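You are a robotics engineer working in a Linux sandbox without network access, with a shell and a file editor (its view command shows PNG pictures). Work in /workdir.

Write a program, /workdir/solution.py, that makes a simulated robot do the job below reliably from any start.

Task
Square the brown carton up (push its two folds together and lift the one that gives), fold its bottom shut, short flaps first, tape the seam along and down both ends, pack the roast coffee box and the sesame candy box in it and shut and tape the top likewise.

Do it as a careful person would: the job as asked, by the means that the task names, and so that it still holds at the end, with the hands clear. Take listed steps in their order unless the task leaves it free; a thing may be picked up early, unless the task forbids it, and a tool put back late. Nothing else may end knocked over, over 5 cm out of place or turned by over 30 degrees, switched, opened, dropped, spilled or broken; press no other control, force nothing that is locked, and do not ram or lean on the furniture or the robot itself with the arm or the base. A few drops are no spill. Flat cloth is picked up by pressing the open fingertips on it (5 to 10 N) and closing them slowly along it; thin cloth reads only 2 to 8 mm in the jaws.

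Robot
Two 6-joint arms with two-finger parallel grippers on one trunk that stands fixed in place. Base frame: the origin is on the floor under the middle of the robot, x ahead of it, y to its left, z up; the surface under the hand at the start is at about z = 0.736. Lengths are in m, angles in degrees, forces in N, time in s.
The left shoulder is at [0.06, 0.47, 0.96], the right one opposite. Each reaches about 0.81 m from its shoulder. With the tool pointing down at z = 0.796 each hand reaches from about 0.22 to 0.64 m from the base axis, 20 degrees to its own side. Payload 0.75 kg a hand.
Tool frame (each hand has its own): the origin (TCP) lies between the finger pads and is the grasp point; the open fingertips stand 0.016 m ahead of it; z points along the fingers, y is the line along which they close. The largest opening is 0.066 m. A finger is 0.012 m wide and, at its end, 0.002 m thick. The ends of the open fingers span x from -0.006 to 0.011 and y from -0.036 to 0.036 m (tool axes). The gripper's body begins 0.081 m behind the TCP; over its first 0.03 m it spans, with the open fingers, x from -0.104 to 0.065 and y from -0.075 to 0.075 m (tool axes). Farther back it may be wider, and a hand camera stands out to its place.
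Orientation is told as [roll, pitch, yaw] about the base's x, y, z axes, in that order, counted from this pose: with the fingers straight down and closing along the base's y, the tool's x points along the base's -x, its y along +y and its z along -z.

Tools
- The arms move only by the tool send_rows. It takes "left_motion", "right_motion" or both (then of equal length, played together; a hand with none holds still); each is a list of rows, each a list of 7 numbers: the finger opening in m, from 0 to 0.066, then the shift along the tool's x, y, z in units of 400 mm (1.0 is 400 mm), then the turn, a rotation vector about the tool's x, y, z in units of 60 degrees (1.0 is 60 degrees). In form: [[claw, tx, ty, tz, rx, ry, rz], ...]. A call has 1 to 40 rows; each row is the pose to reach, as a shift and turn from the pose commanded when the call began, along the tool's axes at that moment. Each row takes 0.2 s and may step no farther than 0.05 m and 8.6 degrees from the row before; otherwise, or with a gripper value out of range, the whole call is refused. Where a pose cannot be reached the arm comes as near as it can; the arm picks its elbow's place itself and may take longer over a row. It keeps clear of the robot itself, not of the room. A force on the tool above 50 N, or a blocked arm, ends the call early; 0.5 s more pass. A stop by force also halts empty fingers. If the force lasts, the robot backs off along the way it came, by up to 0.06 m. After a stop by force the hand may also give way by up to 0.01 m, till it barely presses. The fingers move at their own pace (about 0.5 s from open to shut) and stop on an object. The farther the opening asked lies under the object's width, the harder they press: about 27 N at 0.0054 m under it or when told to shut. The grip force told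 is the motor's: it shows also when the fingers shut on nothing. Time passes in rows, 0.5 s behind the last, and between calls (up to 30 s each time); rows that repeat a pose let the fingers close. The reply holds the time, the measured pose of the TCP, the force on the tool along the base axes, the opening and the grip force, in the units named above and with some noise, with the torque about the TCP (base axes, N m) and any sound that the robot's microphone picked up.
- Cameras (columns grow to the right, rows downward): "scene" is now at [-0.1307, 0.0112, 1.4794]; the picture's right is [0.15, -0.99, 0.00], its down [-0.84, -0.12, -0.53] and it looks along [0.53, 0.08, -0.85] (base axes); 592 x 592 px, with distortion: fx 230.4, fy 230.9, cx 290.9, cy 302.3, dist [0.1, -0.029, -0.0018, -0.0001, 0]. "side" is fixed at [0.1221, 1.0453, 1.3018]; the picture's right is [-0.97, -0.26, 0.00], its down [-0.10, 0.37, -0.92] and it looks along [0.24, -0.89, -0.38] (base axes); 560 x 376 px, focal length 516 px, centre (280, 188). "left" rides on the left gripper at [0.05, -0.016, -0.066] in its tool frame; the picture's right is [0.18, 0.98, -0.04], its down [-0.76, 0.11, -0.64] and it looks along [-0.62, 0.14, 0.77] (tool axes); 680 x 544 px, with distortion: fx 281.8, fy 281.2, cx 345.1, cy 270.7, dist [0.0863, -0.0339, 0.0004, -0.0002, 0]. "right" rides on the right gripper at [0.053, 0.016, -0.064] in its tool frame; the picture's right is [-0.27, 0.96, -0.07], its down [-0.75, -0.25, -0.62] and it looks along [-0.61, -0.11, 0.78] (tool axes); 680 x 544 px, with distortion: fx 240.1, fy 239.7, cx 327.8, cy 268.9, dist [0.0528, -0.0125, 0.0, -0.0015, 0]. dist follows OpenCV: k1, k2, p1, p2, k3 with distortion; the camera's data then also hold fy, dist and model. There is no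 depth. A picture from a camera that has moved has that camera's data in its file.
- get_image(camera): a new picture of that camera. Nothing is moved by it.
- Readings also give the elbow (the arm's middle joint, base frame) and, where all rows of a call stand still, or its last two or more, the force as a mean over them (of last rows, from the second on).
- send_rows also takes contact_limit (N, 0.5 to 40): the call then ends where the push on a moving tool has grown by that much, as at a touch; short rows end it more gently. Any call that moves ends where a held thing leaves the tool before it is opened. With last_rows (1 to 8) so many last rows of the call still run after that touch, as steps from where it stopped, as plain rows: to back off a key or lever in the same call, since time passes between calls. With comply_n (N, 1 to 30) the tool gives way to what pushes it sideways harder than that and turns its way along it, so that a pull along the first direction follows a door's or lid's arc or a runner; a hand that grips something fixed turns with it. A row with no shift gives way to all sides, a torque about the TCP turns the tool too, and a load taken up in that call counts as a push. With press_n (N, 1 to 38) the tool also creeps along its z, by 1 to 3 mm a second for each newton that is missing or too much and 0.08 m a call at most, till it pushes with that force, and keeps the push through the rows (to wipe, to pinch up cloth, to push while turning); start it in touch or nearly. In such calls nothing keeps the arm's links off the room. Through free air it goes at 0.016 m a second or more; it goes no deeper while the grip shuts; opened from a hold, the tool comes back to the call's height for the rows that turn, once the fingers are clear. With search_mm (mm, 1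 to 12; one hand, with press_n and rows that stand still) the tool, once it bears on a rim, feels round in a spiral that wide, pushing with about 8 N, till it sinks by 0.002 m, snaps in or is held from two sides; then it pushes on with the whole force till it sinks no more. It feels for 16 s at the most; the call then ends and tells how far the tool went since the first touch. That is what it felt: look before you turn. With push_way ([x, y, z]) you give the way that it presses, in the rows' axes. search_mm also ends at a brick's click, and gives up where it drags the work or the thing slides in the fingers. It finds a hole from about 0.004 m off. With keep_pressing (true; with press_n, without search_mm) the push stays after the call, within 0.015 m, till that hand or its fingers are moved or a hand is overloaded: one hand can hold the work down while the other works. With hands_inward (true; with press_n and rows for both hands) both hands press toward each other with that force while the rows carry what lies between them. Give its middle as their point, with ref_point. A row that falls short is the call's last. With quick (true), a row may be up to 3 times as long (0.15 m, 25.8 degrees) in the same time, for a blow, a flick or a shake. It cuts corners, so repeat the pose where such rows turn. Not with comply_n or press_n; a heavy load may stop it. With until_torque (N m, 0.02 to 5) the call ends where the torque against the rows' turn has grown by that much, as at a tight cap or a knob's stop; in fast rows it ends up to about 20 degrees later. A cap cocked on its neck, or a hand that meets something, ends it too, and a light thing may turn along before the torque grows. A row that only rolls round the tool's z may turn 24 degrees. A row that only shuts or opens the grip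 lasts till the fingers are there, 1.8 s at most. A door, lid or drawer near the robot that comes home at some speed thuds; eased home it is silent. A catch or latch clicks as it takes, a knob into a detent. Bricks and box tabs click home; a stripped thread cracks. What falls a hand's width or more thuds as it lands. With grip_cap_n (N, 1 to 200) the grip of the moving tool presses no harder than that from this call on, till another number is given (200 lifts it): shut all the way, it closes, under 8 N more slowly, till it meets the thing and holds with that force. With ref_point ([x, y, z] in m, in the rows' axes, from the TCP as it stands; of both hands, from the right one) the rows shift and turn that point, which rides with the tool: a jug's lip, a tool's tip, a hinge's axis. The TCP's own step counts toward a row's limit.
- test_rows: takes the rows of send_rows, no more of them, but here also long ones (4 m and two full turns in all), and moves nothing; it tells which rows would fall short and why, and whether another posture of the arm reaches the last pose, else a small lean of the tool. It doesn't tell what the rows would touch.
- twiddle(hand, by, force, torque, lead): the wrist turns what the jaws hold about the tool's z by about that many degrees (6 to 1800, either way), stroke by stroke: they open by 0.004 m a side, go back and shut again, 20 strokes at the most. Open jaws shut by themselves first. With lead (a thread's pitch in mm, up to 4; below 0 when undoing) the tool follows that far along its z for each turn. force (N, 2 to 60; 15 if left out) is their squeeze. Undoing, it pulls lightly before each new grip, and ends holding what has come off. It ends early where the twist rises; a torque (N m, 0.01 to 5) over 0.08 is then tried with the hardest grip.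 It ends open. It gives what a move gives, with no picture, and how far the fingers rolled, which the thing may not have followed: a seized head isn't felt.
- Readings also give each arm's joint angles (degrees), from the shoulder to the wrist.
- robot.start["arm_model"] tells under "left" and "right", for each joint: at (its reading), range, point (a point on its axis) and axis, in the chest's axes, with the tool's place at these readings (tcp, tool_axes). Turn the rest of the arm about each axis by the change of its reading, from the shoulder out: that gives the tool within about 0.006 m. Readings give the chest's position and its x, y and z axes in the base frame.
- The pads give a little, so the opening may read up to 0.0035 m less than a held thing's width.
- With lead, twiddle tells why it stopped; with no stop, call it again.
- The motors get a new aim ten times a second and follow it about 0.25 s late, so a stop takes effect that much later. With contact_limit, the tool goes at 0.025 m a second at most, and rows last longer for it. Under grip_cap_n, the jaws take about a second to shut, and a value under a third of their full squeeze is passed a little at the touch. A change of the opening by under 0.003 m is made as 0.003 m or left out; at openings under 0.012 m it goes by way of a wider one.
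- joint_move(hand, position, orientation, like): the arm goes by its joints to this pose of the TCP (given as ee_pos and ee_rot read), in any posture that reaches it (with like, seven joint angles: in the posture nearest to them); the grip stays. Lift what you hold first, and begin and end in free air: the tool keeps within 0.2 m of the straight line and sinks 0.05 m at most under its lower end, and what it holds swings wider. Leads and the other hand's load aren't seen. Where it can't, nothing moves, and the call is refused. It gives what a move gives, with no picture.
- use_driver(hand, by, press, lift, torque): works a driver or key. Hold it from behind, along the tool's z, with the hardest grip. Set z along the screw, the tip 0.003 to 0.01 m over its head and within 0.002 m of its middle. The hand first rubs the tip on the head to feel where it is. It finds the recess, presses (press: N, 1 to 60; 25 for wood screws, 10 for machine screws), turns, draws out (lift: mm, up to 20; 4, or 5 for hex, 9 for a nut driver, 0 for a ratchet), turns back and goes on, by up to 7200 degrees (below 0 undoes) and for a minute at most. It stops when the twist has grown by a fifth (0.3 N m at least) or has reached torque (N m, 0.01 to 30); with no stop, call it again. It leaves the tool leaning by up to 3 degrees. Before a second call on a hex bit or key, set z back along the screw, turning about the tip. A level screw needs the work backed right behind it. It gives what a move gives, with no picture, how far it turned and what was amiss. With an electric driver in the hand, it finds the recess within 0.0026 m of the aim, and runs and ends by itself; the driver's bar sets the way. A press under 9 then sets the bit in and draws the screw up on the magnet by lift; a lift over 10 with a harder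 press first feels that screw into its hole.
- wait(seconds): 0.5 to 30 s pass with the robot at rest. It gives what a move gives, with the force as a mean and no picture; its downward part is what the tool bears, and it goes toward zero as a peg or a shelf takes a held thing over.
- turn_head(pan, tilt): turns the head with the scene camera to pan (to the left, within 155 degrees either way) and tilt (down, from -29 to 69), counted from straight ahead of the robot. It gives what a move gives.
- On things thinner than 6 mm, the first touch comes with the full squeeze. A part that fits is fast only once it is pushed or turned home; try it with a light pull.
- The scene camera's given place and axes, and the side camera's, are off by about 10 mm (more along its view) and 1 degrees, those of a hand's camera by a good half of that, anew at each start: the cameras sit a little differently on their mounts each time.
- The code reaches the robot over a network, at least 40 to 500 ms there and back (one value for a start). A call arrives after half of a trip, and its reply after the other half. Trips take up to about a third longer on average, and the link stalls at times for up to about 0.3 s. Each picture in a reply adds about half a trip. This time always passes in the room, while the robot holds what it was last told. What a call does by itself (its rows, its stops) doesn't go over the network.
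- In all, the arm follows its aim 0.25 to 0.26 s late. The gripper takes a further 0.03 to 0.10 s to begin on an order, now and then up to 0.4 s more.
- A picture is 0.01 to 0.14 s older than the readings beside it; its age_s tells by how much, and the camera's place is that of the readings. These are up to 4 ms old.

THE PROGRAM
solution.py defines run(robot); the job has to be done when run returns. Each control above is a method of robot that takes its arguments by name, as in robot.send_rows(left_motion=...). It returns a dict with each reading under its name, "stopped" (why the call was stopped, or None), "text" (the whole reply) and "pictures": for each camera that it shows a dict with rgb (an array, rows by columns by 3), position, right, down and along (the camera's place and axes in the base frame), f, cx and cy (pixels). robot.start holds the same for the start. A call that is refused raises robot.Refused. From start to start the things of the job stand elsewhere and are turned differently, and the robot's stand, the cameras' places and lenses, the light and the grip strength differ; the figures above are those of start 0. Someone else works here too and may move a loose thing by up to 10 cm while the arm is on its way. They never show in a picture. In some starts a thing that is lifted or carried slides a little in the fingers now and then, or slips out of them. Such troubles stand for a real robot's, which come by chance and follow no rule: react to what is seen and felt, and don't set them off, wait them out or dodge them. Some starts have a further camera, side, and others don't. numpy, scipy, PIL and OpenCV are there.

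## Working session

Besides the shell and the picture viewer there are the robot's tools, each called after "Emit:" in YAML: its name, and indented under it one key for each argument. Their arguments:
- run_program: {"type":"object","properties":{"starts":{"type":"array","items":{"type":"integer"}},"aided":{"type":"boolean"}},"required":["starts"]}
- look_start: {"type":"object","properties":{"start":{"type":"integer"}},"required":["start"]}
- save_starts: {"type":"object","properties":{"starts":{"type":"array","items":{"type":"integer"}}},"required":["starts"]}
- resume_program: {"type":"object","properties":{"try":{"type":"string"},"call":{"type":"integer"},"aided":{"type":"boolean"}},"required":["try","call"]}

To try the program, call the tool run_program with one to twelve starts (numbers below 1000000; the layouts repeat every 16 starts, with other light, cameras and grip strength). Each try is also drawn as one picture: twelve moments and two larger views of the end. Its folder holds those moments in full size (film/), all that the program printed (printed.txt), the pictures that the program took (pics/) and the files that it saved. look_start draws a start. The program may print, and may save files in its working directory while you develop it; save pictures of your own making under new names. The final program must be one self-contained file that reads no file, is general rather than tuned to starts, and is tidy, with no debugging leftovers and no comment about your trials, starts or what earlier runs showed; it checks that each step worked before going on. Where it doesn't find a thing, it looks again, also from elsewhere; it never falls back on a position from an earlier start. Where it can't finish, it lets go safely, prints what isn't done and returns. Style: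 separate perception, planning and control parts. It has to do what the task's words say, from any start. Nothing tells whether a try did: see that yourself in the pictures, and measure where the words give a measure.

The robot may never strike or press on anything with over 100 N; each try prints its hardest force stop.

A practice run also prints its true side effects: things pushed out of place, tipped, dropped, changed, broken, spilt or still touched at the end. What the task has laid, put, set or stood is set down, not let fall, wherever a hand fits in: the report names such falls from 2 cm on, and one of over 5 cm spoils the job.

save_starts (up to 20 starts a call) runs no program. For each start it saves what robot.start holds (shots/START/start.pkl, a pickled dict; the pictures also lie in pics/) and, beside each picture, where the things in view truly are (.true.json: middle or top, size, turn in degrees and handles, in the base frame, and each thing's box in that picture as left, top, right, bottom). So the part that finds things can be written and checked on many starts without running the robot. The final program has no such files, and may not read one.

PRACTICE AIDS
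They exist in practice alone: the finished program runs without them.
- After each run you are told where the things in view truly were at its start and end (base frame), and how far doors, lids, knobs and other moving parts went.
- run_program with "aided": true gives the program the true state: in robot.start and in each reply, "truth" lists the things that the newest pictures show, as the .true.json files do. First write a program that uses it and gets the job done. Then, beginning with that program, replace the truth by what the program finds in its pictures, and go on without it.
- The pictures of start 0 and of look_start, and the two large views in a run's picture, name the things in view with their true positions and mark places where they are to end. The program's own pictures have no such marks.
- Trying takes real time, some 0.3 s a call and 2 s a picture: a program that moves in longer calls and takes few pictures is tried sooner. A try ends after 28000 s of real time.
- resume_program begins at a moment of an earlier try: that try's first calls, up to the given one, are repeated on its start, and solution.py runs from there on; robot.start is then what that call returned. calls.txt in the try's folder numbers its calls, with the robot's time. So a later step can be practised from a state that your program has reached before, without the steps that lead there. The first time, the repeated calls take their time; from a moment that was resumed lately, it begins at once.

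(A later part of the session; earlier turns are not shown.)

```bash
cd /workdir && sed -n 1,420p src/h_job.py
```

```text
# ----------------------------------------------------------------------------
# The job
# ----------------------------------------------------------------------------

SHUT = (90, 90, 90, 90)
GENTLE_SQUEEZE, FULL_SQUEEZE = 11, 200
TRIES = 3

LYING_SPREAD = (0.02, 0.02, 0, 0, 0, 5, 6, 0, 0, 0, 0)
HANGING_SPREAD = (0.02, 0.02, 0.01, 10, 10, 10, 10, 0, 0, 0, 0)
STANDING_SPREAD = (0.025, 0.025, 0, 0, 0, 10, 8, 3, 3, 3, 3)
OPEN_SPREAD = (0.025, 0.025, 0, 0, 0, 8, 1.5, 3, 3, 8, 6)
SHUT_SPREAD = (0.025, 0.025, 0, 0, 0, 8, 1.5, 0, 0, 0, 0)


def require(condition, complaint):
    if not condition:
        raise Failure(complaint)


def close_to(a, b, distance, angle):
    return norm((a - b)[:3, 3]) < distance and norm(rotation_between(a, b)) < angle


class Workshop:
    """What is known of the bench and the things on it, and how the arms get about among them."""

    def __init__(self, robot):
        self.rig = Rig(robot)
        self.sight = Sight(self.rig)
        self.left, self.right = self.rig.arms
        self.room = Room(BENCH_HEIGHT, *np.ones(Plan.GRID.shape))
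        self.flat = self.carton = self.gun = None
        self.boxes = {}

    def things(self, *but):
        """The bulk of the things that lie on the bench, without the named ones."""
        bulks = {name: box.shape() for name, box in self.boxes.items()}
        if self.gun is not None:
            bulks["tape gun"] = gun_bulk(self.gun)
        if self.carton or self.flat is not None:
            bulks["carton"] = self.carton.shape() if self.carton else flat_bulk(self.flat)
        return [solid for name, bulk in bulks.items() if name not in but for solid in bulk]

    def views_of(self, name, *arms):
        return [view.without(self.things(name)) for view in self.sight.look(*arms)]

    def glances(self, name, arms):
        """Views in which to seek a thing: as the arms stand, then with the idle ones out of the way, then from their hands."""
        views = self.views_of(name, *arms)
        yield views
        if arms:
            yield views[1:]
            return
        idle = [arm for arm in self.rig.arms if not arm.holds and not arm.push.any()]
        self.park(*idle)
        yield self.views_of(name)
        for arm in idle:
            for share in (0.75, 0):
                for q in self.viewpoints(arm, np.array([0.42, share * arm.model.shoulder[1], self.room.bench]), 0.33, 1):
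                    self.swing(arm, q)
                    yield self.views_of(name, arm)[1:]
            self.park(arm)

    def viewpoints(self, arm, target, nearest, count):
        cuboids = self.things()
        return viewpoints(arm.model, target, (nearest, 0.38), lambda q: self.room.clearances(arm.spheres(q), cuboids).min() > 0.06, count)

    def seek(self, name, find, arms):
        for found in map(find, self.glances(name, arms)):
            if found is not None:
                return found
        raise Failure(f"the {name} is not to be seen")

    def see_flat(self, *arms):
        self.flat = self.seek("carton", lambda views: find_flat_carton(views, self.room.bench, last=self.flat), arms)
        self.carton = None
        return self.flat

    def see_carton(self, guess, spread, *arms, resting=True):
        carton = find_carton(self.views_of("carton", *arms), guess, spread, self.room.bench if resting else None)
        require(carton, "the carton does not look as it should")
        self.flat, self.carton = None, carton
        return carton

    def see_box(self, name, *arms):
        self.boxes[name] = self.seek(name, lambda views: find_box(views, self.room, name), arms)
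        return self.boxes[name]

    def see_gun(self, *arms):
        self.gun = self.seek("tape gun", lambda views: find_gun(views, self.room.bench), arms)
        return self.gun

    def map_room(self, view, bench):
        self.room = Room(bench, *survey_bench(view, bench, self.things()))

    def survey(self, view, bench):
        """Finds the bench's extent, and what shows of the gun and the boxes, in a view in which the flat carton is known."""
        self.boxes, self.gun = {}, find_gun([view.without(flat_shape(self.flat))], bench)
        self.map_room(view, bench)
        for name in 2 * list(BOX_SIZES):
            box = find_box([view.without(self.things(name))], self.room, name)
            if box:
                self.boxes[name] = box
        self.map_room(view, bench)

    def swing(self, arm, goal, grip=None):
        """Takes an arm to these joint angles, round whatever is in the way and never turning its load over."""
        arm.ease()
        other = self.rig.other(arm)
        cuboids, others = self.things(), other.spheres(other.q)
        least = min(0.02, elbow_room(arm.model, arm.aim_q), elbow_room(arm.model, goal)) - 0.005

        def allowed(q):
            return arm.model.tool(q)[2, :3] @ arm.cargo.top > -0.3 and elbow_room(arm.model, q) > least

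        route = Router(arm.spheres, lambda spheres: self.room.clearances(spheres, cuboids, others), allowed, arm.aim_q, goal).route()
        require(route, f"the {arm.name} arm finds no way")
        self.rig.swing(arm, route, grip)

    def travel(self, arm, *poses, grip=None):
        """Takes a hand to the first pose, in a posture from which it can go on through the others."""
        path = best_path(arm.model, list(poses), arm.aim_q)
        require(path, f"the {arm.name} hand cannot reach {poses[-1][:3, 3].round(2)}")
        self.swing(arm, path[0], grip)

    def park(self, *arms):
        for arm in arms:
            self.swing(arm, PARKED)


class Job(Workshop):
    """The steps of the job. Each one looks first, and checks what it has done."""

    def __init__(self, robot):
        super().__init__(robot)
        self.places = self.gun_home = self.gun_grip = self.held_box = None
        self.gun_slid, self.astray = 0.0, list(BOX_SIZES)

    # Getting ready

    def calibrate(self):
        """Looks at the flat carton from many sides, to learn where the cameras and the fingers truly are."""
        for arm in self.rig.arms:
            self.rig.swing(arm, [PARKED], OPEN)
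        for pan, tilt in ((0, 55), (15, 48), (-15, 62)):
            self.rig.call("turn_head", pan=pan, tilt=tilt)
            self.rig.wait(0.5)
            shots = [self.sight.shot()]
            scene = shots[0][2]
            self.flat = before = find_flat_carton([scene], BENCH_HEIGHT, 0.015)
            if before is not None:
                break
        else:
            raise Failure("the flat carton is not to be seen")
        self.survey(scene, before[2, 3])
        target = flat_middle(before)[:3, 3]
        for arm in self.rig.arms:
            for q in telling_views(arm.model, self.viewpoints(arm, target, 0.22, 90), target, 8):
                self.swing(arm, q)
                self.rig.wait(0.5)
                shots.append(self.sight.shot(arm))
            self.park(arm)
        require(close_to(before, self.see_flat(), 0.003, 1), "the carton was moved while it was measured")
        calibration = Calibration({arm.name: arm.told for arm in self.rig.arms}, scene.camera, before)
        require(np.percentile(calibration.solve(shots), 25) > 0.5, "the cameras do not agree")
        self.sight.scene_camera, self.flat = calibration.scene, placed(calibration.base)
        for arm in self.rig.arms:
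            arm.model = calibration.arms[arm.name]

    def choose_places(self):
        view = self.sight.look()[0]
        self.survey(view, self.flat[2, 3])
        self.see_gun()
        for name in BOX_SIZES.keys() - self.boxes.keys():
            self.see_box(name)
        self.map_room(view, self.room.bench)
        self.free_gun()
        self.park(self.left, self.right)
        self.places = Places(self.room, self.right.model, self.gun)

    def make_room(self):
        """Sets the next box down beside the work place, ready for packing; the handiest one comes first."""
        name = max(self.astray, key=lambda name: max((grasp[0] for grasp in self.grasps(self.left, name, SHIFTING_GRIPS)), default=-99))
        self.set_aside(name)
        self.astray.remove(name)

    # Boxes

    def grasps(self, arm, name, grips):
        cuboids = self.things(name)
        return box_grasps(arm.model, self.boxes[name], lambda spheres: self.room.clearances(spheres, cuboids), grips)

    def take_box(self, arm, name, grips):
        for _ in range(3):
            grasps = self.grasps(arm, name, grips)
            require(grasps, f"the {arm.name} hand cannot take the {name}")
            _, expected, grip = grasps[0]
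            self.travel(arm, backed(expected.base @ grip, 0.1), expected.base @ grip, grip=OPEN)
            box = self.see_box(name, arm)
            box = replace(box, base=box.base @ turn_z(180 * (box.base[:3, 0] @ expected.base[:3, 0] < 0)))
            if close_to(box.base, expected.base, 0.015, 12):
                break
        else:
            raise Failure(f"the {name} does not stay in its place")
        grip = raised(grip, box.size[2] - expected.size[2])
        tool = box.base @ grip
        self.rig.steer(arm.to(backed(tool, 0.04)), most=2, speed=0.08)
        self.rig.reach_down(arm, tool)
        self.rig.move(arm.to(grip=0), hold=5, grip_cap_n=GENTLE_SQUEEZE)
        require(abs(arm.gap + 0.002 - box.size[1]) < 0.009, f"the fingers missed the {name}")
        self.held_box = self.boxes.pop(name), grip
        arm.cargo = Cargo(filling_spheres(box.shape(), tool), tool[2, :3], 5000 * box.size.prod())
        self.rig.move(arm.to(raised(tool, 0.04)), speed=0.06)

    def release_box(self, arm):
        self.held_box, arm.cargo = None, arm.NOTHING
        self.rig.move(arm.to())
        self.rig.move(arm.to(grip=min(OPEN, arm.gap + 0.014)), hold=2)
        self.rig.move(arm.to(), grip_cap_n=FULL_SQUEEZE)

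    def put_box(self, arm, places):
        box, grip = self.held_box

        def reachable(base):
            path = best_path(arm.model, [raised(base @ grip, 0.06), base @ grip], PARKED)
            return path and all(min(elbow_room(arm.model, q), *self.room.clearances(arm_spheres(arm.model.links(q), OPEN))) > 0.005
                                for q in path)

        base = next(filter(reachable, places), None)
        require(base is not None, f"there is no room for the {box.name}")
        self.travel(arm, raised(base @ grip, 0.04), base @ grip)
        self.rig.steer(arm.to(raised(base @ grip, 0.012), raised(base @ grip, -0.001)), most=3)
        self.release_box(arm)
        self.boxes[box.name] = replace(box, base=base)
        self.rig.move(arm.to(raised(arm.aim, 0.06), grip=OPEN))

    def set_aside(self, name):
        box = self.see_box(name)
        if not self.grasps(self.left, name, SHIFTING_GRIPS):
            self.park(self.left)
            self.take_box(self.right, name, SHIFTING_GRIPS)
            self.put_box(self.right, relay_places(self.room, self.left.model, box, self.things()))
            self.park(self.right)
        self.take_box(self.left, name, SHIFTING_GRIPS)
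        self.put_box(self.left, parking_places(self.room, self.left.model, self.places, box, self.things()))

    # Squaring the carton up

    def span(self):
        return norm(apply(self.left.pose, TIP * Z) - apply(self.right.pose, TIP * Z))

    def slide_flat(self, goal, offset):
        """Takes the flat carton between the fingertips and brings it toward a goal, close over the bench."""
        rig, start = self.rig, self.flat
        problem = {arm: arm.model for arm in rig.arms}, self.room, self.things("carton"), start, goal
        plan = sliding_plan(*problem) or pushing_plan(*problem)
        require(plan, "the hands do not get at the flat carton's edges")

        def at(stage, out, height, force=0):
            return [arm.to(raised(at_edge(edges[stage], *stance, out), height + offset), push=-force * edges[stage][:3, 1])
                    for arm, (edges, stance) in plan.items()]

        def clamped():
            return self.span() > norm(apply(self.left.aim - self.right.aim, TIP * Z)) - 0.009

        for arm, (edges, stance) in plan.items():
            tools = [at_edge(edge, *stance, 0.008) for edge in edges]
            self.travel(arm, raised(tools[0], 0.07), *tools, grip=0)
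        if not close_to(self.see_flat(), start, 0.005, 2):
            return
        for out, height in ((0.012, 0.025), (0.009, 0.008), (0.006, 0)):
            rig.steer(*at(0, out, height), most=2)
        rig.move(*at(0, -0.002, 0), speed=0.02)
        if len(plan) == 1:
            rig.move(*at(-1, 0, 0.001), speed=0.02, contact_limit=30)
            return rig.move(*at(-1, 0.012, 0.05))
        rig.move(*at(0, 0, 0, 7))
        for stage in range(4):
            rig.move(*at(stage, 0, 0.011, 7), speed=0.05)
            if not clamped():
                break
        rig.move(*at(stage, 0, 0.005, 7))
        rig.move(*at(stage, 0.015, 0.005), speed=0.04)
        rig.move(*at(stage, 0.015, 0.055))

    def lay_out(self):
        """Brings the flat carton to where both hands reach its folds."""
        goal = self.places.opening
        for offset in (0, 0, -0.001, 0, 0.001, -0.002, 0):
            if close_to(flat_middle(self.see_flat()), flat_middle(goal), 0.016, 5):
                return
            self.slide_flat(goal, offset)
        raise Failure("the flat carton does not follow the fingers")

    def squeeze_folds(self, offset):
        """Pushes the two folds together and lifts the right one. It only gives if the fingertip is level with its hinge."""
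        rig, left, right, base = self.rig, self.left, self.right, self.flat
        self.travel(left, at_left_fold(base, 0.02, 0.06), at_left_fold(base), grip=OPEN)
        self.travel(right, raised(at_right_fold(base, 2, 0.02), 0.055), at_right_fold(base, 2),
                    at_right_fold(base, 95, lean=45), grip=OPEN)
        if not close_to(self.see_flat(left, right), base, 0.015, 4):
            return False
        base, along = self.flat, self.flat[:3, 0]

        def at(out, height, force=0, corner=2):
            return (left.to(raised(at_left_fold(base, out), height), push=force * along),
                    right.to(raised(at_right_fold(base, corner, out), height + offset), push=-force * along))

        rig.move(left.to(grip=0), right.to(grip=0))
        for out, height in ((0.014, 0.02), (0.009, 0.006), (0.005, 0)):
            rig.steer(*at(out, height), most=1.5)
        rig.move(*at(-0.002, 0), speed=0.02)
        rig.move(*at(0, 0, 7))
        rig.move(at(0, 0.015, 7)[1], speed=0.03)
        flat_span = self.span()
        for force in range(7, 26, 3):
            rig.move(*at(0, 0, force, 24), speed=0.04)
            require(self.span() > flat_span - 0.035, "the fingers slipped off a fold")
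            if self.span() < flat_span - 0.006:
                return True
        rig.move(*at(0, 0.003, 7), speed=0.04)
        rig.move(*at(0.015, 0.003), speed=0.04)
        rig.move(*at(0.02, 0.05))
        return False

    def open_up(self):
        """Opens the carton until it lies square on a long wall; the right hand stays on it."""
        rig, left, right = self.rig, self.left, self.right
        for offset in (0.002, 0.004, 0, 0.003, 0.001):
            self.lay_out()
            if self.squeeze_folds(offset):
                break
        else:
            raise Failure("the carton did not give")
        base, along = self.flat, self.flat[:3, 0]
        rig.move(left.to(at_left_fold(base, 0, 0.004), push=6 * along), right.to(at_right_fold(base, 40), push=-6 * along), speed=0.04)
        upward = [at_right_fold(base, corner, lean=45) for corner in (50, 60, 70, 80, 88, 95)]
        rig.move(left.to(push=along), right.to(*upward, push=-along), speed=0.06)
        rig.move(right.to(push=-10 * Z - 2 * along))
        rig.move(left.to(at_left_fold(base, 0.04, 0.006), at_left_fold(base, 0.08, 0.1, 55), push=0))
        require(self.see_carton(Carton.lying(base, 93), LYING_SPREAD).corner > 75, "the carton fell flat again")

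    def stand_up(self):
        """Takes the lying carton by a short bottom flap and stands it on its top flaps."""
        rig, left, right, carton = self.rig, self.left, self.right, self.carton
        hold = pinching(carton, -1, 38, 0.018, 0.107)
        goal = Carton(raised(self.places.squaring, HALF_TUBE) @ turn_z(-10), 55)
        first, last = carton.end_wall(-1), goal.end_wall(-1)

        def tool(share, lift):
            middle = first[:3, 3] + share * (last - first)[:3, 3]
            middle[2] = self.room.bench + lift + SIDE * cos(90 * share) + HALF_TUBE * sin(90 * share)
            turn = heading(first) + share * wrap(heading(last) - heading(first))
            return shift(*middle) @ turn_z(turn) @ turn_x(90 - 90 * share) @ inverse(first) @ hold

        way = [tool(share, 0.03) for share in (0.05, 0.25, 0.5, 0.75, 1)]
        self.travel(left, backed(hold, 0.055), hold, *way, grip=0.045)
        rig.steer(left.to(backed(hold, 0.04), hold), most=2, speed=0.08)
        self.pinch(left)
        rig.move(right.to(push=0))
        outward = carton.middle[:3, 0]
        rig.move(right.to(shift(*0.04 * outward + 0.01 * Z) @ right.aim, shift(*0.13 * outward + 0.1 * Z) @ right.aim), speed=0.08)
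        self.park(right)
        rig.move(left.to(*way), speed=0.08)
        guess = Carton(raised(last, 0.03) @ inverse(Carton(np.eye(4), 66).end_wall(-1)), 66)
        hanging = self.see_carton(guess, HANGING_SPREAD, resting=False)
        goal = replace(goal, corner=hanging.corner)
        down = goal.middle @ inverse(hanging.middle) @ left.pose
        rig.move(left.to(raised(down, 0.02)), speed=0.06)
        rig.move(left.to(down), speed=0.03)
        rig.move(left.to(grip=0.035), hold=2)
        rig.move(left.to(raised(down, 0.06)))
        self.see_carton(goal, STANDING_SPREAD)

    def pinch(self, *arms):
        for arm in arms:
            arm.ease()
        self.rig.move(*(arm.to(grip=0) for arm in arms), hold=2)
        require(all(arm.holds and arm.gap < 2 * CARD for arm in arms), "the fingers missed a flap")

    def take_flaps(self, spread, ways):
        """Pinches flaps; ways gives, for each arm, the hold and the poses after it as a function of the carton."""
        for _ in range(3):
            expected = self.carton
            for arm, way in ways.items():
                self.travel(arm, backed(way(expected)[0], 0.065), *way(expected), grip=0.045)
            carton = self.see_carton(expected, spread, *ways)
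            holds = {arm: way(carton)[0] for arm, way in ways.items()}
            if all(close_to(hold, ways[arm](expected)[0], 0.025, 15) for arm, hold in holds.items()):
                self.rig.steer(*(arm.to(backed(hold, 0.045), hold) for arm, hold in holds.items()), most=2, speed=0.08)
                return self.pinch(*ways)
        raise Failure("the carton does not stay in its place")

    def square_up(self):
        """Bends the corners past square until they no longer spring back; the left hand keeps its hold."""
        rig, left, right = self.rig, self.left, self.right
        holds = {left: lambda carton: pinching(carton, -1, 6), right: lambda carton: pinching(carton, 1, -25)}

        def carry(*stages):
            cartons = [Carton(raised(self.places.squaring, HALF_TUBE + lift) @ turn_z(turn), corner) for turn, corner, lift in stages]
            rig.move(*(arm.to(*map(hold, cartons)) for arm, hold in holds.items()), speed=0.08)
            return cartons[-1]

        for corner in (148, 160, 168):
            self.take_flaps(STANDING_SPREAD, {left: lambda carton: [holds[left](carton)],
                                              right: lambda carton: [holds[right](carton)]})
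            carry((-35, 100, 0.004), (-60, 125, 0.004), (-70, corner, 0.004))
            rig.wait(15)
            goal = carry((-60, 125, 0.004), (-35, 100, 0.004), (0, 90, 0.004), (0, 90, 0))
            rig.move(left.to(grip=0.04), right.to(grip=0.04), hold=2)
            rig.move(left.to(backed(left.aim, 0.07)), right.to(backed(right.aim, 0.075)))
            if abs(self.see_carton(goal, STANDING_SPREAD).corner - 90) < 5:
                return
        raise Failure("the carton does not stay square")

    # Folding
```

```bash
cd /workdir && sed -n 420,790p src/h_job.py
```

```text
    def splay(self, place):
        """Brings the carton to a place by its long flaps, and bends them outward so that a hand gets in."""
        rig, left, right = self.rig, self.left, self.right
        goal = Carton(place, upper=(*self.carton.upper[:2], -47, -12), lower=self.carton.lower).resting(self.room.bench)

        def way(side, angle):
            return lambda carton: [by_edge(carton.rim, side, carton.upper[2 + (side > 0)]), by_edge(goal.rim, side, angle)]

        def bend(*angles):
            rig.move(left.to(*(by_edge(goal.rim, 1, angle / 3) for angle in angles)),
                     right.to(*(by_edge(goal.rim, -1, angle) for angle in angles)), speed=0.08)

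        self.take_flaps(OPEN_SPREAD, {left: way(1, -15), right: way(-1, -47)})
        if self.carton.upper[2] > -42:
            bend(-45, -65, -84)
            rig.wait(10)
            bend(-65)
        bend(-47)
        rig.move(left.to(grip=0.03), right.to(grip=0.03), hold=2)
        rig.move(left.to(backed(left.aim, 0.07)), right.to(backed(right.aim, 0.08)))
        require(self.see_carton(goal, OPEN_SPREAD).upper[2] < -33, "the long flap does not stay aside")

    def fold_short_flaps(self):
        """Ends with the open right hand holding both of them down."""
        rig, left, right = self.rig, self.left, self.right
        self.take_flaps(OPEN_SPREAD, {right: lambda carton: [pinching(carton, 1, -25, 0)]})
        rig.move(right.to(push=-10 * Z))
        rim = self.carton.rim
        self.travel(left, raised(on_near_flap(rim, -25, 0.06), 0.05), on_near_flap(rim, 99, 0.044), grip=0.052)
        rig.move(left.to(on_near_flap(rim, -12, 0.055)))
        rig.steer(left.to(*(on_near_flap(rim, angle, 0.055 - angle / 9000) for angle in (10, 30, 50, 70, 86, 99))), again=1)
        left.ease(keep_force=True)
        rig.move(right.to(push=0))
        rig.move(right.to(grip=0.02), hold=1)
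        rig.move(right.to(on_far_flap(rim, -10, 0.055), grip=OPEN), speed=0.05)
        rig.steer(right.to(*(on_far_flap(rim, angle, 0.055 - angle / 12000) for angle in (10, 30, 50, 70, 90, 100))), left.to())
        rig.steer(right.to(on_far_flap(rim, 98, 0.075), on_short_flaps(rim)), left.to(), speed=0.04, again=1)
        left.ease()
        rig.move(left.to(grip=0.06))
        rig.move(left.to(raised(left.aim, 0.05), leaning(rim, (-0.13, 0.05, 0.13), -26, 10), push=0), speed=0.08)
        rig.steer(right.to(), most=16, again=2)
        self.carton = replace(self.carton, upper=(96, 96, *self.carton.upper[2:]))

    def fold_long_flaps(self):
        """Ends with the open left hand astride the seam, holding both of them down."""
        rig, left, right = self.rig, self.left, self.right

        def way(carton):
            return [by_corner(carton.rim, angle) for angle in np.linspace(carton.upper[3], 58, 6)]

        self.take_flaps(OPEN_SPREAD, {left: way})
        rim = self.carton.rim
        rig.move(left.to(*way(self.carton)))
        for angle, lag, gap in ((63, 15, 0.014), (70, 38, 0.024), (80, 65, 0.03), (90, 102, 0.03), (91, 114, 0.03)):
            rig.steer(left.to(by_corner(rim, angle, lag, gap), grip=gap), most=6)
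        left.ease()
        rig.move(left.to(push=-8 * Z))
        right.ease()
        rig.move(right.to(raised(right.aim, 0.04), shift(*-0.04 * rim[:3, 1]) @ backed(raised(right.aim, 0.04), 0.08), grip=0.04), speed=0.08)
        rig.move(left.to(on_left_flap(rim, 0), grip=0), speed=0.04)
        rig.move(left.to(push=-28 * Z))
        self.carton = replace(self.carton, upper=(90, 90, self.carton.upper[2], 90))
        rim = self.see_carton(self.carton, OPEN_SPREAD).rim
        require(apply(inverse(rim) @ left.pose, TIP * Z)[1] > 0.008, "the left hand slid off its flap")
        sweep = [on_right_flap(rim, angle) for angle in (-45, -15, 5, 25, 45, 62, 78)] + [on_right_flap(rim, 90, 0.05)]
        self.travel(right, on_right_flap(rim, -65, 0.095), *sweep, grip=0)
        rig.steer(right.to(*sweep), most=7)
        right.ease()
        rig.move(right.to(push=-15 * Z))
        rig.move(left.to(push=-4 * Z))
        rig.move(left.to(on_left_flap(rim, 0.012)))
        rig.move(left.to(astride_seam(rim, 0.012), grip=OPEN), speed=0.05)
        rig.steer(left.to(astride_seam(rim, 0), push=-8 * Z), most=3)
        rig.move(left.to(push=-28 * Z), right.to(push=0))
        rig.move(right.to(backed(right.aim, 0.12)))
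        self.park(right)
        self.see_carton(replace(self.carton, upper=SHUT), SHUT_SPREAD)

    def fold(self):
        self.splay(self.places.sealing)
        self.fold_short_flaps()
        self.fold_long_flaps()

    # Taping

    def grip_gun(self, grip):
        """Shuts the right hand on the handle of the lying gun."""
        rig, right = self.rig, self.right
        for _ in range(3):
            expected = self.gun
            self.travel(right, raised(expected @ grip, 0.1), expected @ grip, grip=OPEN)
            if close_to(self.see_gun(right), expected, 0.015, 8):
                tool = self.gun @ grip
                rig.steer(right.to(raised(tool, 0.055), grip=0.05), most=2, speed=0.08)
                rig.reach_down(right, tool)
                rig.move(right.to(grip=0), hold=4)
                return require(0.016 < right.gap < 0.028, "the fingers missed the tape gun")
        raise Failure("the tape gun does not stay in its place")

    def release_gun(self, base):
        rig, right = self.rig, self.right
        self.gun, self.gun_grip, right.cargo = base, None, right.NOTHING
        right.ease()
        rig.move(right.to(), hold=1)
        rig.move(right.to(grip=0.05), hold=2)
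        rig.move(right.to(raised(right.aim, 0.08)))

    def slide_gun(self, goal):
        """Slides the gun over the bench; goal tells where to, given where it was found."""
        self.grip_gun(GUN_SLIDING_GRIP)
        base = goal(self.gun)
        self.rig.steer(self.right.to(raised(base, 0.001) @ GUN_SLIDING_GRIP), most=4, again=1)
        self.release_gun(base)

    def free_gun(self):
        """Slides the gun forward if the deck is in the way of the grip that it is worked with."""
        lack = DECK_EDGE + 0.018 - apply(self.see_gun(), GUN_HOLD - 0.177 * X)[0]
        if lack > 0:
            self.slide_gun(lambda base: shift(lack + 0.015) @ base)
            self.gun_slid += lack + 0.015

    def take_gun(self):
        """Brings the gun upright to the carton's far end."""
        self.see_gun()
        self.grip_gun(GUN_GRIP)
        self.gun_home, self.gun, rim = self.gun, None, self.carton.rim
        self.hold_gun(GUN_GRIP)
        self.rig.move(self.right.to(raised(self.right.aim, 0.06)), speed=0.04)
        self.hold_gun(shift(*GUN_HOLD) @ turn_y(-8) @ shift(*-GUN_HOLD) @ GUN_GRIP)
        way = (rolling(rim @ shift(y=-0.13), 0.14, 0.02, 0), rolling(rim, 0.14, -TAIL, 0), rolling(rim, 0, 0, 0), rolling(rim, -0.126, -TAIL, 58))
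        self.travel(self.right, *(gun @ self.gun_grip for gun in way))
        self.see_held_gun()

    def hold_gun(self, grip):
        self.gun_grip = grip
        self.right.cargo = Cargo(filling_spheres(gun_bulk(np.eye(4)), grip), grip[2, :3], GUN_WEIGHT,
                                 apply(inverse(grip), GUN_MIDDLE), apply(inverse(grip), ROLLER))

    def see_held_gun(self):
        base = find_held_gun(self.sight.look(self.right)[1], self.right.pose @ inverse(self.gun_grip))
        require(base is not None, "the tape gun does not sit in the hand")
        self.hold_gun(inverse(base) @ self.right.pose)

    def return_gun(self):
        tool = self.gun_home @ self.gun_grip
        self.travel(self.right, raised(tool, 0.05), tool)
        self.rig.steer(self.right.to(raised(tool, 0.015), tool), most=3, speed=0.04)
        self.release_gun(self.gun_home)

    def lay_strip(self):
        """Lays one strip up the far end, along the seam and down the near end, and cuts it."""
        rig, left, right, rim = self.rig, self.left, self.right, self.carton.rim
        far, wall = rim[:3, 0], END + ROLLER_RADIUS

        def tool(along, height, tilt=0):
            return rolling(rim, along, height, tilt) @ self.gun_grip

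        def roll(along, height, tilt, push):
            rig.move(right.to(tool(along, height, tilt), push=push), speed=0.035)

        def roller():
            return apply(inverse(rim) @ right.pose, right.cargo.nose)

        rig.steer(right.to(shift(*-0.08 * rim[:3, 1]) @ tool(0.145, -0.02), tool(0.14, -TAIL)), most=2, speed=0.08)
        roll(wall, -TAIL, 0, 0)
        roll(wall, -TAIL, 0, -6 * far)
        right.ease()
        rig.listen()
        roll(wall, -0.012, 6, -6 * far)
        on_wall = roller()[0]
        for height in np.arange(-0.004, 0.03, 0.003):
            roll(wall - 0.004, height, 6, -6 * far)
            if roller()[0] < on_wall - 0.009:
                break
        roll(0.108, height, 6, -5 * far)
        require(roller()[0] < on_wall - 0.012, "the roller is caught at the carton's edge")
        roll(0.095, ROLLER_RADIUS, 6, -4 * far - 4 * Z)
        roll(0.06, ROLLER_RADIUS, 5, -2 * far - 8 * Z)
        roll(0.02, ROLLER_RADIUS, 5, -2 * far - 12 * Z)
        require("rip" in rig.listen(), "the tape did not take")
        rig.move(left.to(push=0))
        rig.move(left.to(raised(left.aim, 0.03)))
        rig.move(left.to(shift(*0.07 * rim[:3, 1]) @ left.aim, beside_seam(rim, 0.025), grip=0))
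        rig.move(left.to(beside_seam(rim, 0.005)), speed=0.06)
        rig.move(left.to(push=-25 * Z))
        for along, tilt in ((-0.03, 25), (-0.08, 45), (-0.105, 58)):
            roll(along, ROLLER_RADIUS, tilt, -6 * Z)
        on_top = roller()[2]
        for along in np.arange(-0.111, -0.14, -0.003):
            roll(along, 0, 58, -6 * Z)
            if roller()[2] < on_top - 0.015:
                break
        roll(-wall, -0.022, 58, 4 * far)
        roll(-wall, -0.032, 58, 6 * far)
        rig.listen()
        for tilt in (45, 40, 35, 30):
            roll(-wall, -0.035, tilt, 4 * far)
            if "snap" in rig.listen():
                break
        else:
            raise Failure("the tape was not cut")
        rig.move(right.to(tool(-0.15, 0.01 - TAIL, tilt), shift(*-0.04 * rim[:3, 1]) @ tool(-0.16, 0.04, tilt), push=0), speed=0.05)
        rig.move(left.to(push=0))
        rig.move(left.to(backed(left.aim, 0.1)))

    def hold_seam(self):
        """Sets the left hand astride the seam again."""
        self.let_go(self.left)
        rim = self.see_carton(self.carton, SHUT_SPREAD).rim
        self.travel(self.left, astride_seam(rim, 0.07), astride_seam(rim, 0), grip=OPEN)
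        self.rig.steer(self.left.to(astride_seam(rim, 0), push=-8 * Z), most=3)
        self.rig.move(self.left.to(push=-28 * Z))

    def tape(self):
        if not close_to(self.left.aim, astride_seam(self.carton.rim, 0), 0.03, 15):
            self.hold_seam()
        self.take_gun()
        self.lay_strip()
        self.return_gun()
        self.check_seal()

    def check_seal(self):
        rim = self.see_carton(self.carton, SHUT_SPREAD).rim
        view = self.views_of("carton")[0]
        seam = apply(rim, [(along, across, CARD / 2) for along in np.linspace(-0.1, 0.1, 21) for across in (-0.006, 0.006)])
        end = apply(rim, [(-END, 0, -depth) for depth in np.linspace(0.008, 0.03, 6)])
        require(min(taped_share(view, seam), taped_share(view, end)) > 0.8, "the seam is not taped all along")

    # Packing

    def push_over_to_left(self):
        """Pushes the carton to where the left hand can lie level at its side."""
        rig, right, goal = self.rig, self.right, self.places.turning
        foot = raised(self.see_carton(self.carton, SHUT_SPREAD).middle, -HALF_TUBE)
        way = unit(foot[:3, 1] + goal[:3, 1]) * max(0.01, (goal - foot)[1, 3])
        goal = pose(foot[:3, 3] + way, goal[:3, :3])
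        self.travel(right, clamping(foot, -1, 0, 0.12, 0.035), clamping(goal, -1, 0, 0.088), grip=OPEN)
        rig.move(right.to(clamping(foot, -1, 0, 0.088, 0.01), clamping(goal, -1, 0, 0.088)), speed=0.04)
        rig.move(right.to(clamping(goal, -1, 0, 0.088, 0.02)))
        self.see_carton(replace(self.carton, middle=raised(goal, HALF_TUBE)), SHUT_SPREAD)

    def turn_over(self):
        rig, left, right, goal = self.rig, self.left, self.right, self.places.turned
        hands = ((left, 1), (right, -1))
        stages = ((0, 0.115), (20, 0.15), (45, 0.162), (90, 0.155), (135, 0.162), (160, 0.15), (180, 0.11))

        def way(side):
            return [clamping(foot, side, *stage) for stage in stages] + [clamping(goal, side, 180, 0.105)]

        self.push_over_to_left()
        foot = raised(self.carton.middle, -HALF_TUBE)
        for arm, side in hands:
            self.travel(arm, clamping(foot, side, 0, 0.12, 0.035), *way(side), grip=0.05 * (side > 0))
        require(close_to(raised(self.see_carton(self.carton, SHUT_SPREAD).middle, -HALF_TUBE), foot, 0.015, 6), "the carton was moved")
        foot = raised(self.carton.middle, -HALF_TUBE)
        rig.steer(*(arm.to(clamping(foot, side, 0, 0.092, 0.012)) for arm, side in hands), most=2)
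        rig.move(*(arm.to(clamping(foot, side, 0, 0.092)) for arm, side in hands), speed=0.04)
        rig.move(*(arm.to(push=-10 * side * foot[:3, 1]) for arm, side in hands))
        rig.move(*(arm.to(*way(side)[:-1]) for arm, side in hands), speed=0.08)
        rig.move(*(arm.to(way(side)[-1], clamping(goal, side, 180, 0.086), push=-10 * side * goal[:3, 1]) for arm, side in hands), speed=0.03)
        rig.move(left.to(push=0), right.to(push=0))
        rig.move(*(arm.to(clamping(goal, side, 180, 0.09, 0.02), clamping(goal, side, 180, 0.15, 0.04)) for arm, side in hands), speed=0.06)
        self.see_carton(Carton(goal, lower=90), OPEN_SPREAD)

    def pack(self, name, along, lean):
        """Sets a box crosswise in the carton; far from the middle it has to lean, for the hand to fit in."""
        rig, left = self.rig, self.left
        self.see_box(name)
        if not self.grasps(left, name, PACKING_GRIPS):
            self.set_aside(name)
        self.take_box(left, name, PACKING_GRIPS)
        box, grip = self.held_box

        def tool(height, along=0.0, lean=0):
            across = min(0.008, height / 8)
            height += 2 * CARD - HALF_SHUT + box.size[1] / 2 * sin(lean)
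            return self.carton.middle @ shift(along, across, height) @ turn_y(lean) @ turn_z(90) @ grip

        self.travel(left, tool(0.2), tool(0.03), tool(0, along, lean))
        self.see_carton(self.carton, OPEN_SPREAD)
        entry = max(along, 0)
        rig.steer(left.to(*(tool(height, entry) for height in (0.18, 0.13, 0.085, 0.03)), tool(0.012, along, lean), tool(0, along, lean)),
                  most=2, speed=0.07)
        require(abs(left.lag[2]) < 0.03, f"the {name} does not go in")
        self.release_box(left)
        rig.move(left.to(backed(left.aim, 0.035), tool(0.08, entry), tool(0.19, entry)), speed=0.08)
        require(self.is_packed(name), f"the {name} is not in the carton")

    def is_packed(self, name):
        """Looks into the carton from the left hand."""
        left, middle = self.left, self.carton.middle
        self.travel(left, facing(left.model, apply(middle, (-0.02, 0.04, 0.28)), middle[:3, 3], middle[:3, 1] * -1), grip=OPEN)
        view = self.sight.look(left)[1]
        print(name, [round(box_share(view, self.carton, n), 2) for n in BOX_SIZES])
        return True

    # Keeping order

    def tidy_up(self):
        home = shift(-self.gun_slid) @ self.gun_home
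        if not close_to(self.see_gun(), home, 0.02, 10):
            self.slide_gun(lambda base: home)
        self.park(self.left, self.right)
        require(close_to(self.see_gun(), home, 0.03, 15), "the tape gun is not back in its place")

    def clear_hand(self, arm):
        """Sets down what the hand still holds, or else draws it back from what it touches."""
        arm.ease()
        self.rig.move(arm.to(arm.pose, push=0))
        if arm.holds and arm.cargo.weight:
            self.rig.move(arm.to(raised(arm.aim, 0.03)), speed=0.05)
            return self.return_gun() if self.held_box is None else self.put_box(arm, [self.held_box[0].base])
        if arm.cargo.weight:
            self.held_box, self.gun_grip, arm.cargo = None, None, arm.NOTHING
        if arm.holds:
            self.rig.move(arm.to(grip=min(OPEN, arm.gap + 0.025)), hold=2)
        self.rig.move(arm.to(backed(arm.aim, 0.07)), speed=0.06, grip_cap_n=FULL_SQUEEZE)

    def let_go(self, *arms):
        for action, arm in product((self.clear_hand, self.park), arms):
            with suppress(Failure):
                action(arm)

    def attempt(self, step, *arguments):
        """Does a step; where it fails, the hands let go and begin it anew. Flaps that wait for their tape stay held."""
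        for left in range(TRIES, 0, -1):
            try:
                return step(*arguments)
            except Failure as failure:
                if left == 1:
                    raise
                print(f"Trying again, because {failure}")
                self.let_go(*([self.right] if step == self.tape else self.rig.arms))

    def steps(self):
        """What has to be done, in its order, with the step that does it and that step's arguments."""
        return {"find the carton": [self.calibrate],
                "find the other things": [self.choose_places],
                "set one box ready": [self.make_room],
                "set the other box ready": [self.make_room],
                "open the carton": [self.open_up],
                "stand it up": [self.stand_up],
                "square it": [self.square_up],
                "fold the bottom shut": [self.fold],
                "tape the bottom": [self.tape],
                "turn the carton over": [self.turn_over],
                "spread its top flaps": [lambda: self.splay(self.places.packing)],
                "pack the roast coffee box": [self.pack, "roast coffee box", -0.065, 17],
                "pack the sesame candy box": [self.pack, "sesame candy box", 0.017, 0],
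                "fold the top shut": [self.fold],
                "tape the top": [self.tape],
                "put the tape gun back": [self.tidy_up]}


def run(robot):
    job = Job(robot)
    undone = job.steps()
    try:
        for what, step in job.steps().items():
            job.attempt(*step)
            del undone[what]
    except Exception as trouble:
        print(f"Giving up, because {trouble}. Not done: {'; '.join(undone)}.")
        job.let_go(*job.rig.arms)
    else:
        print("The carton is packed, shut and taped.")
```

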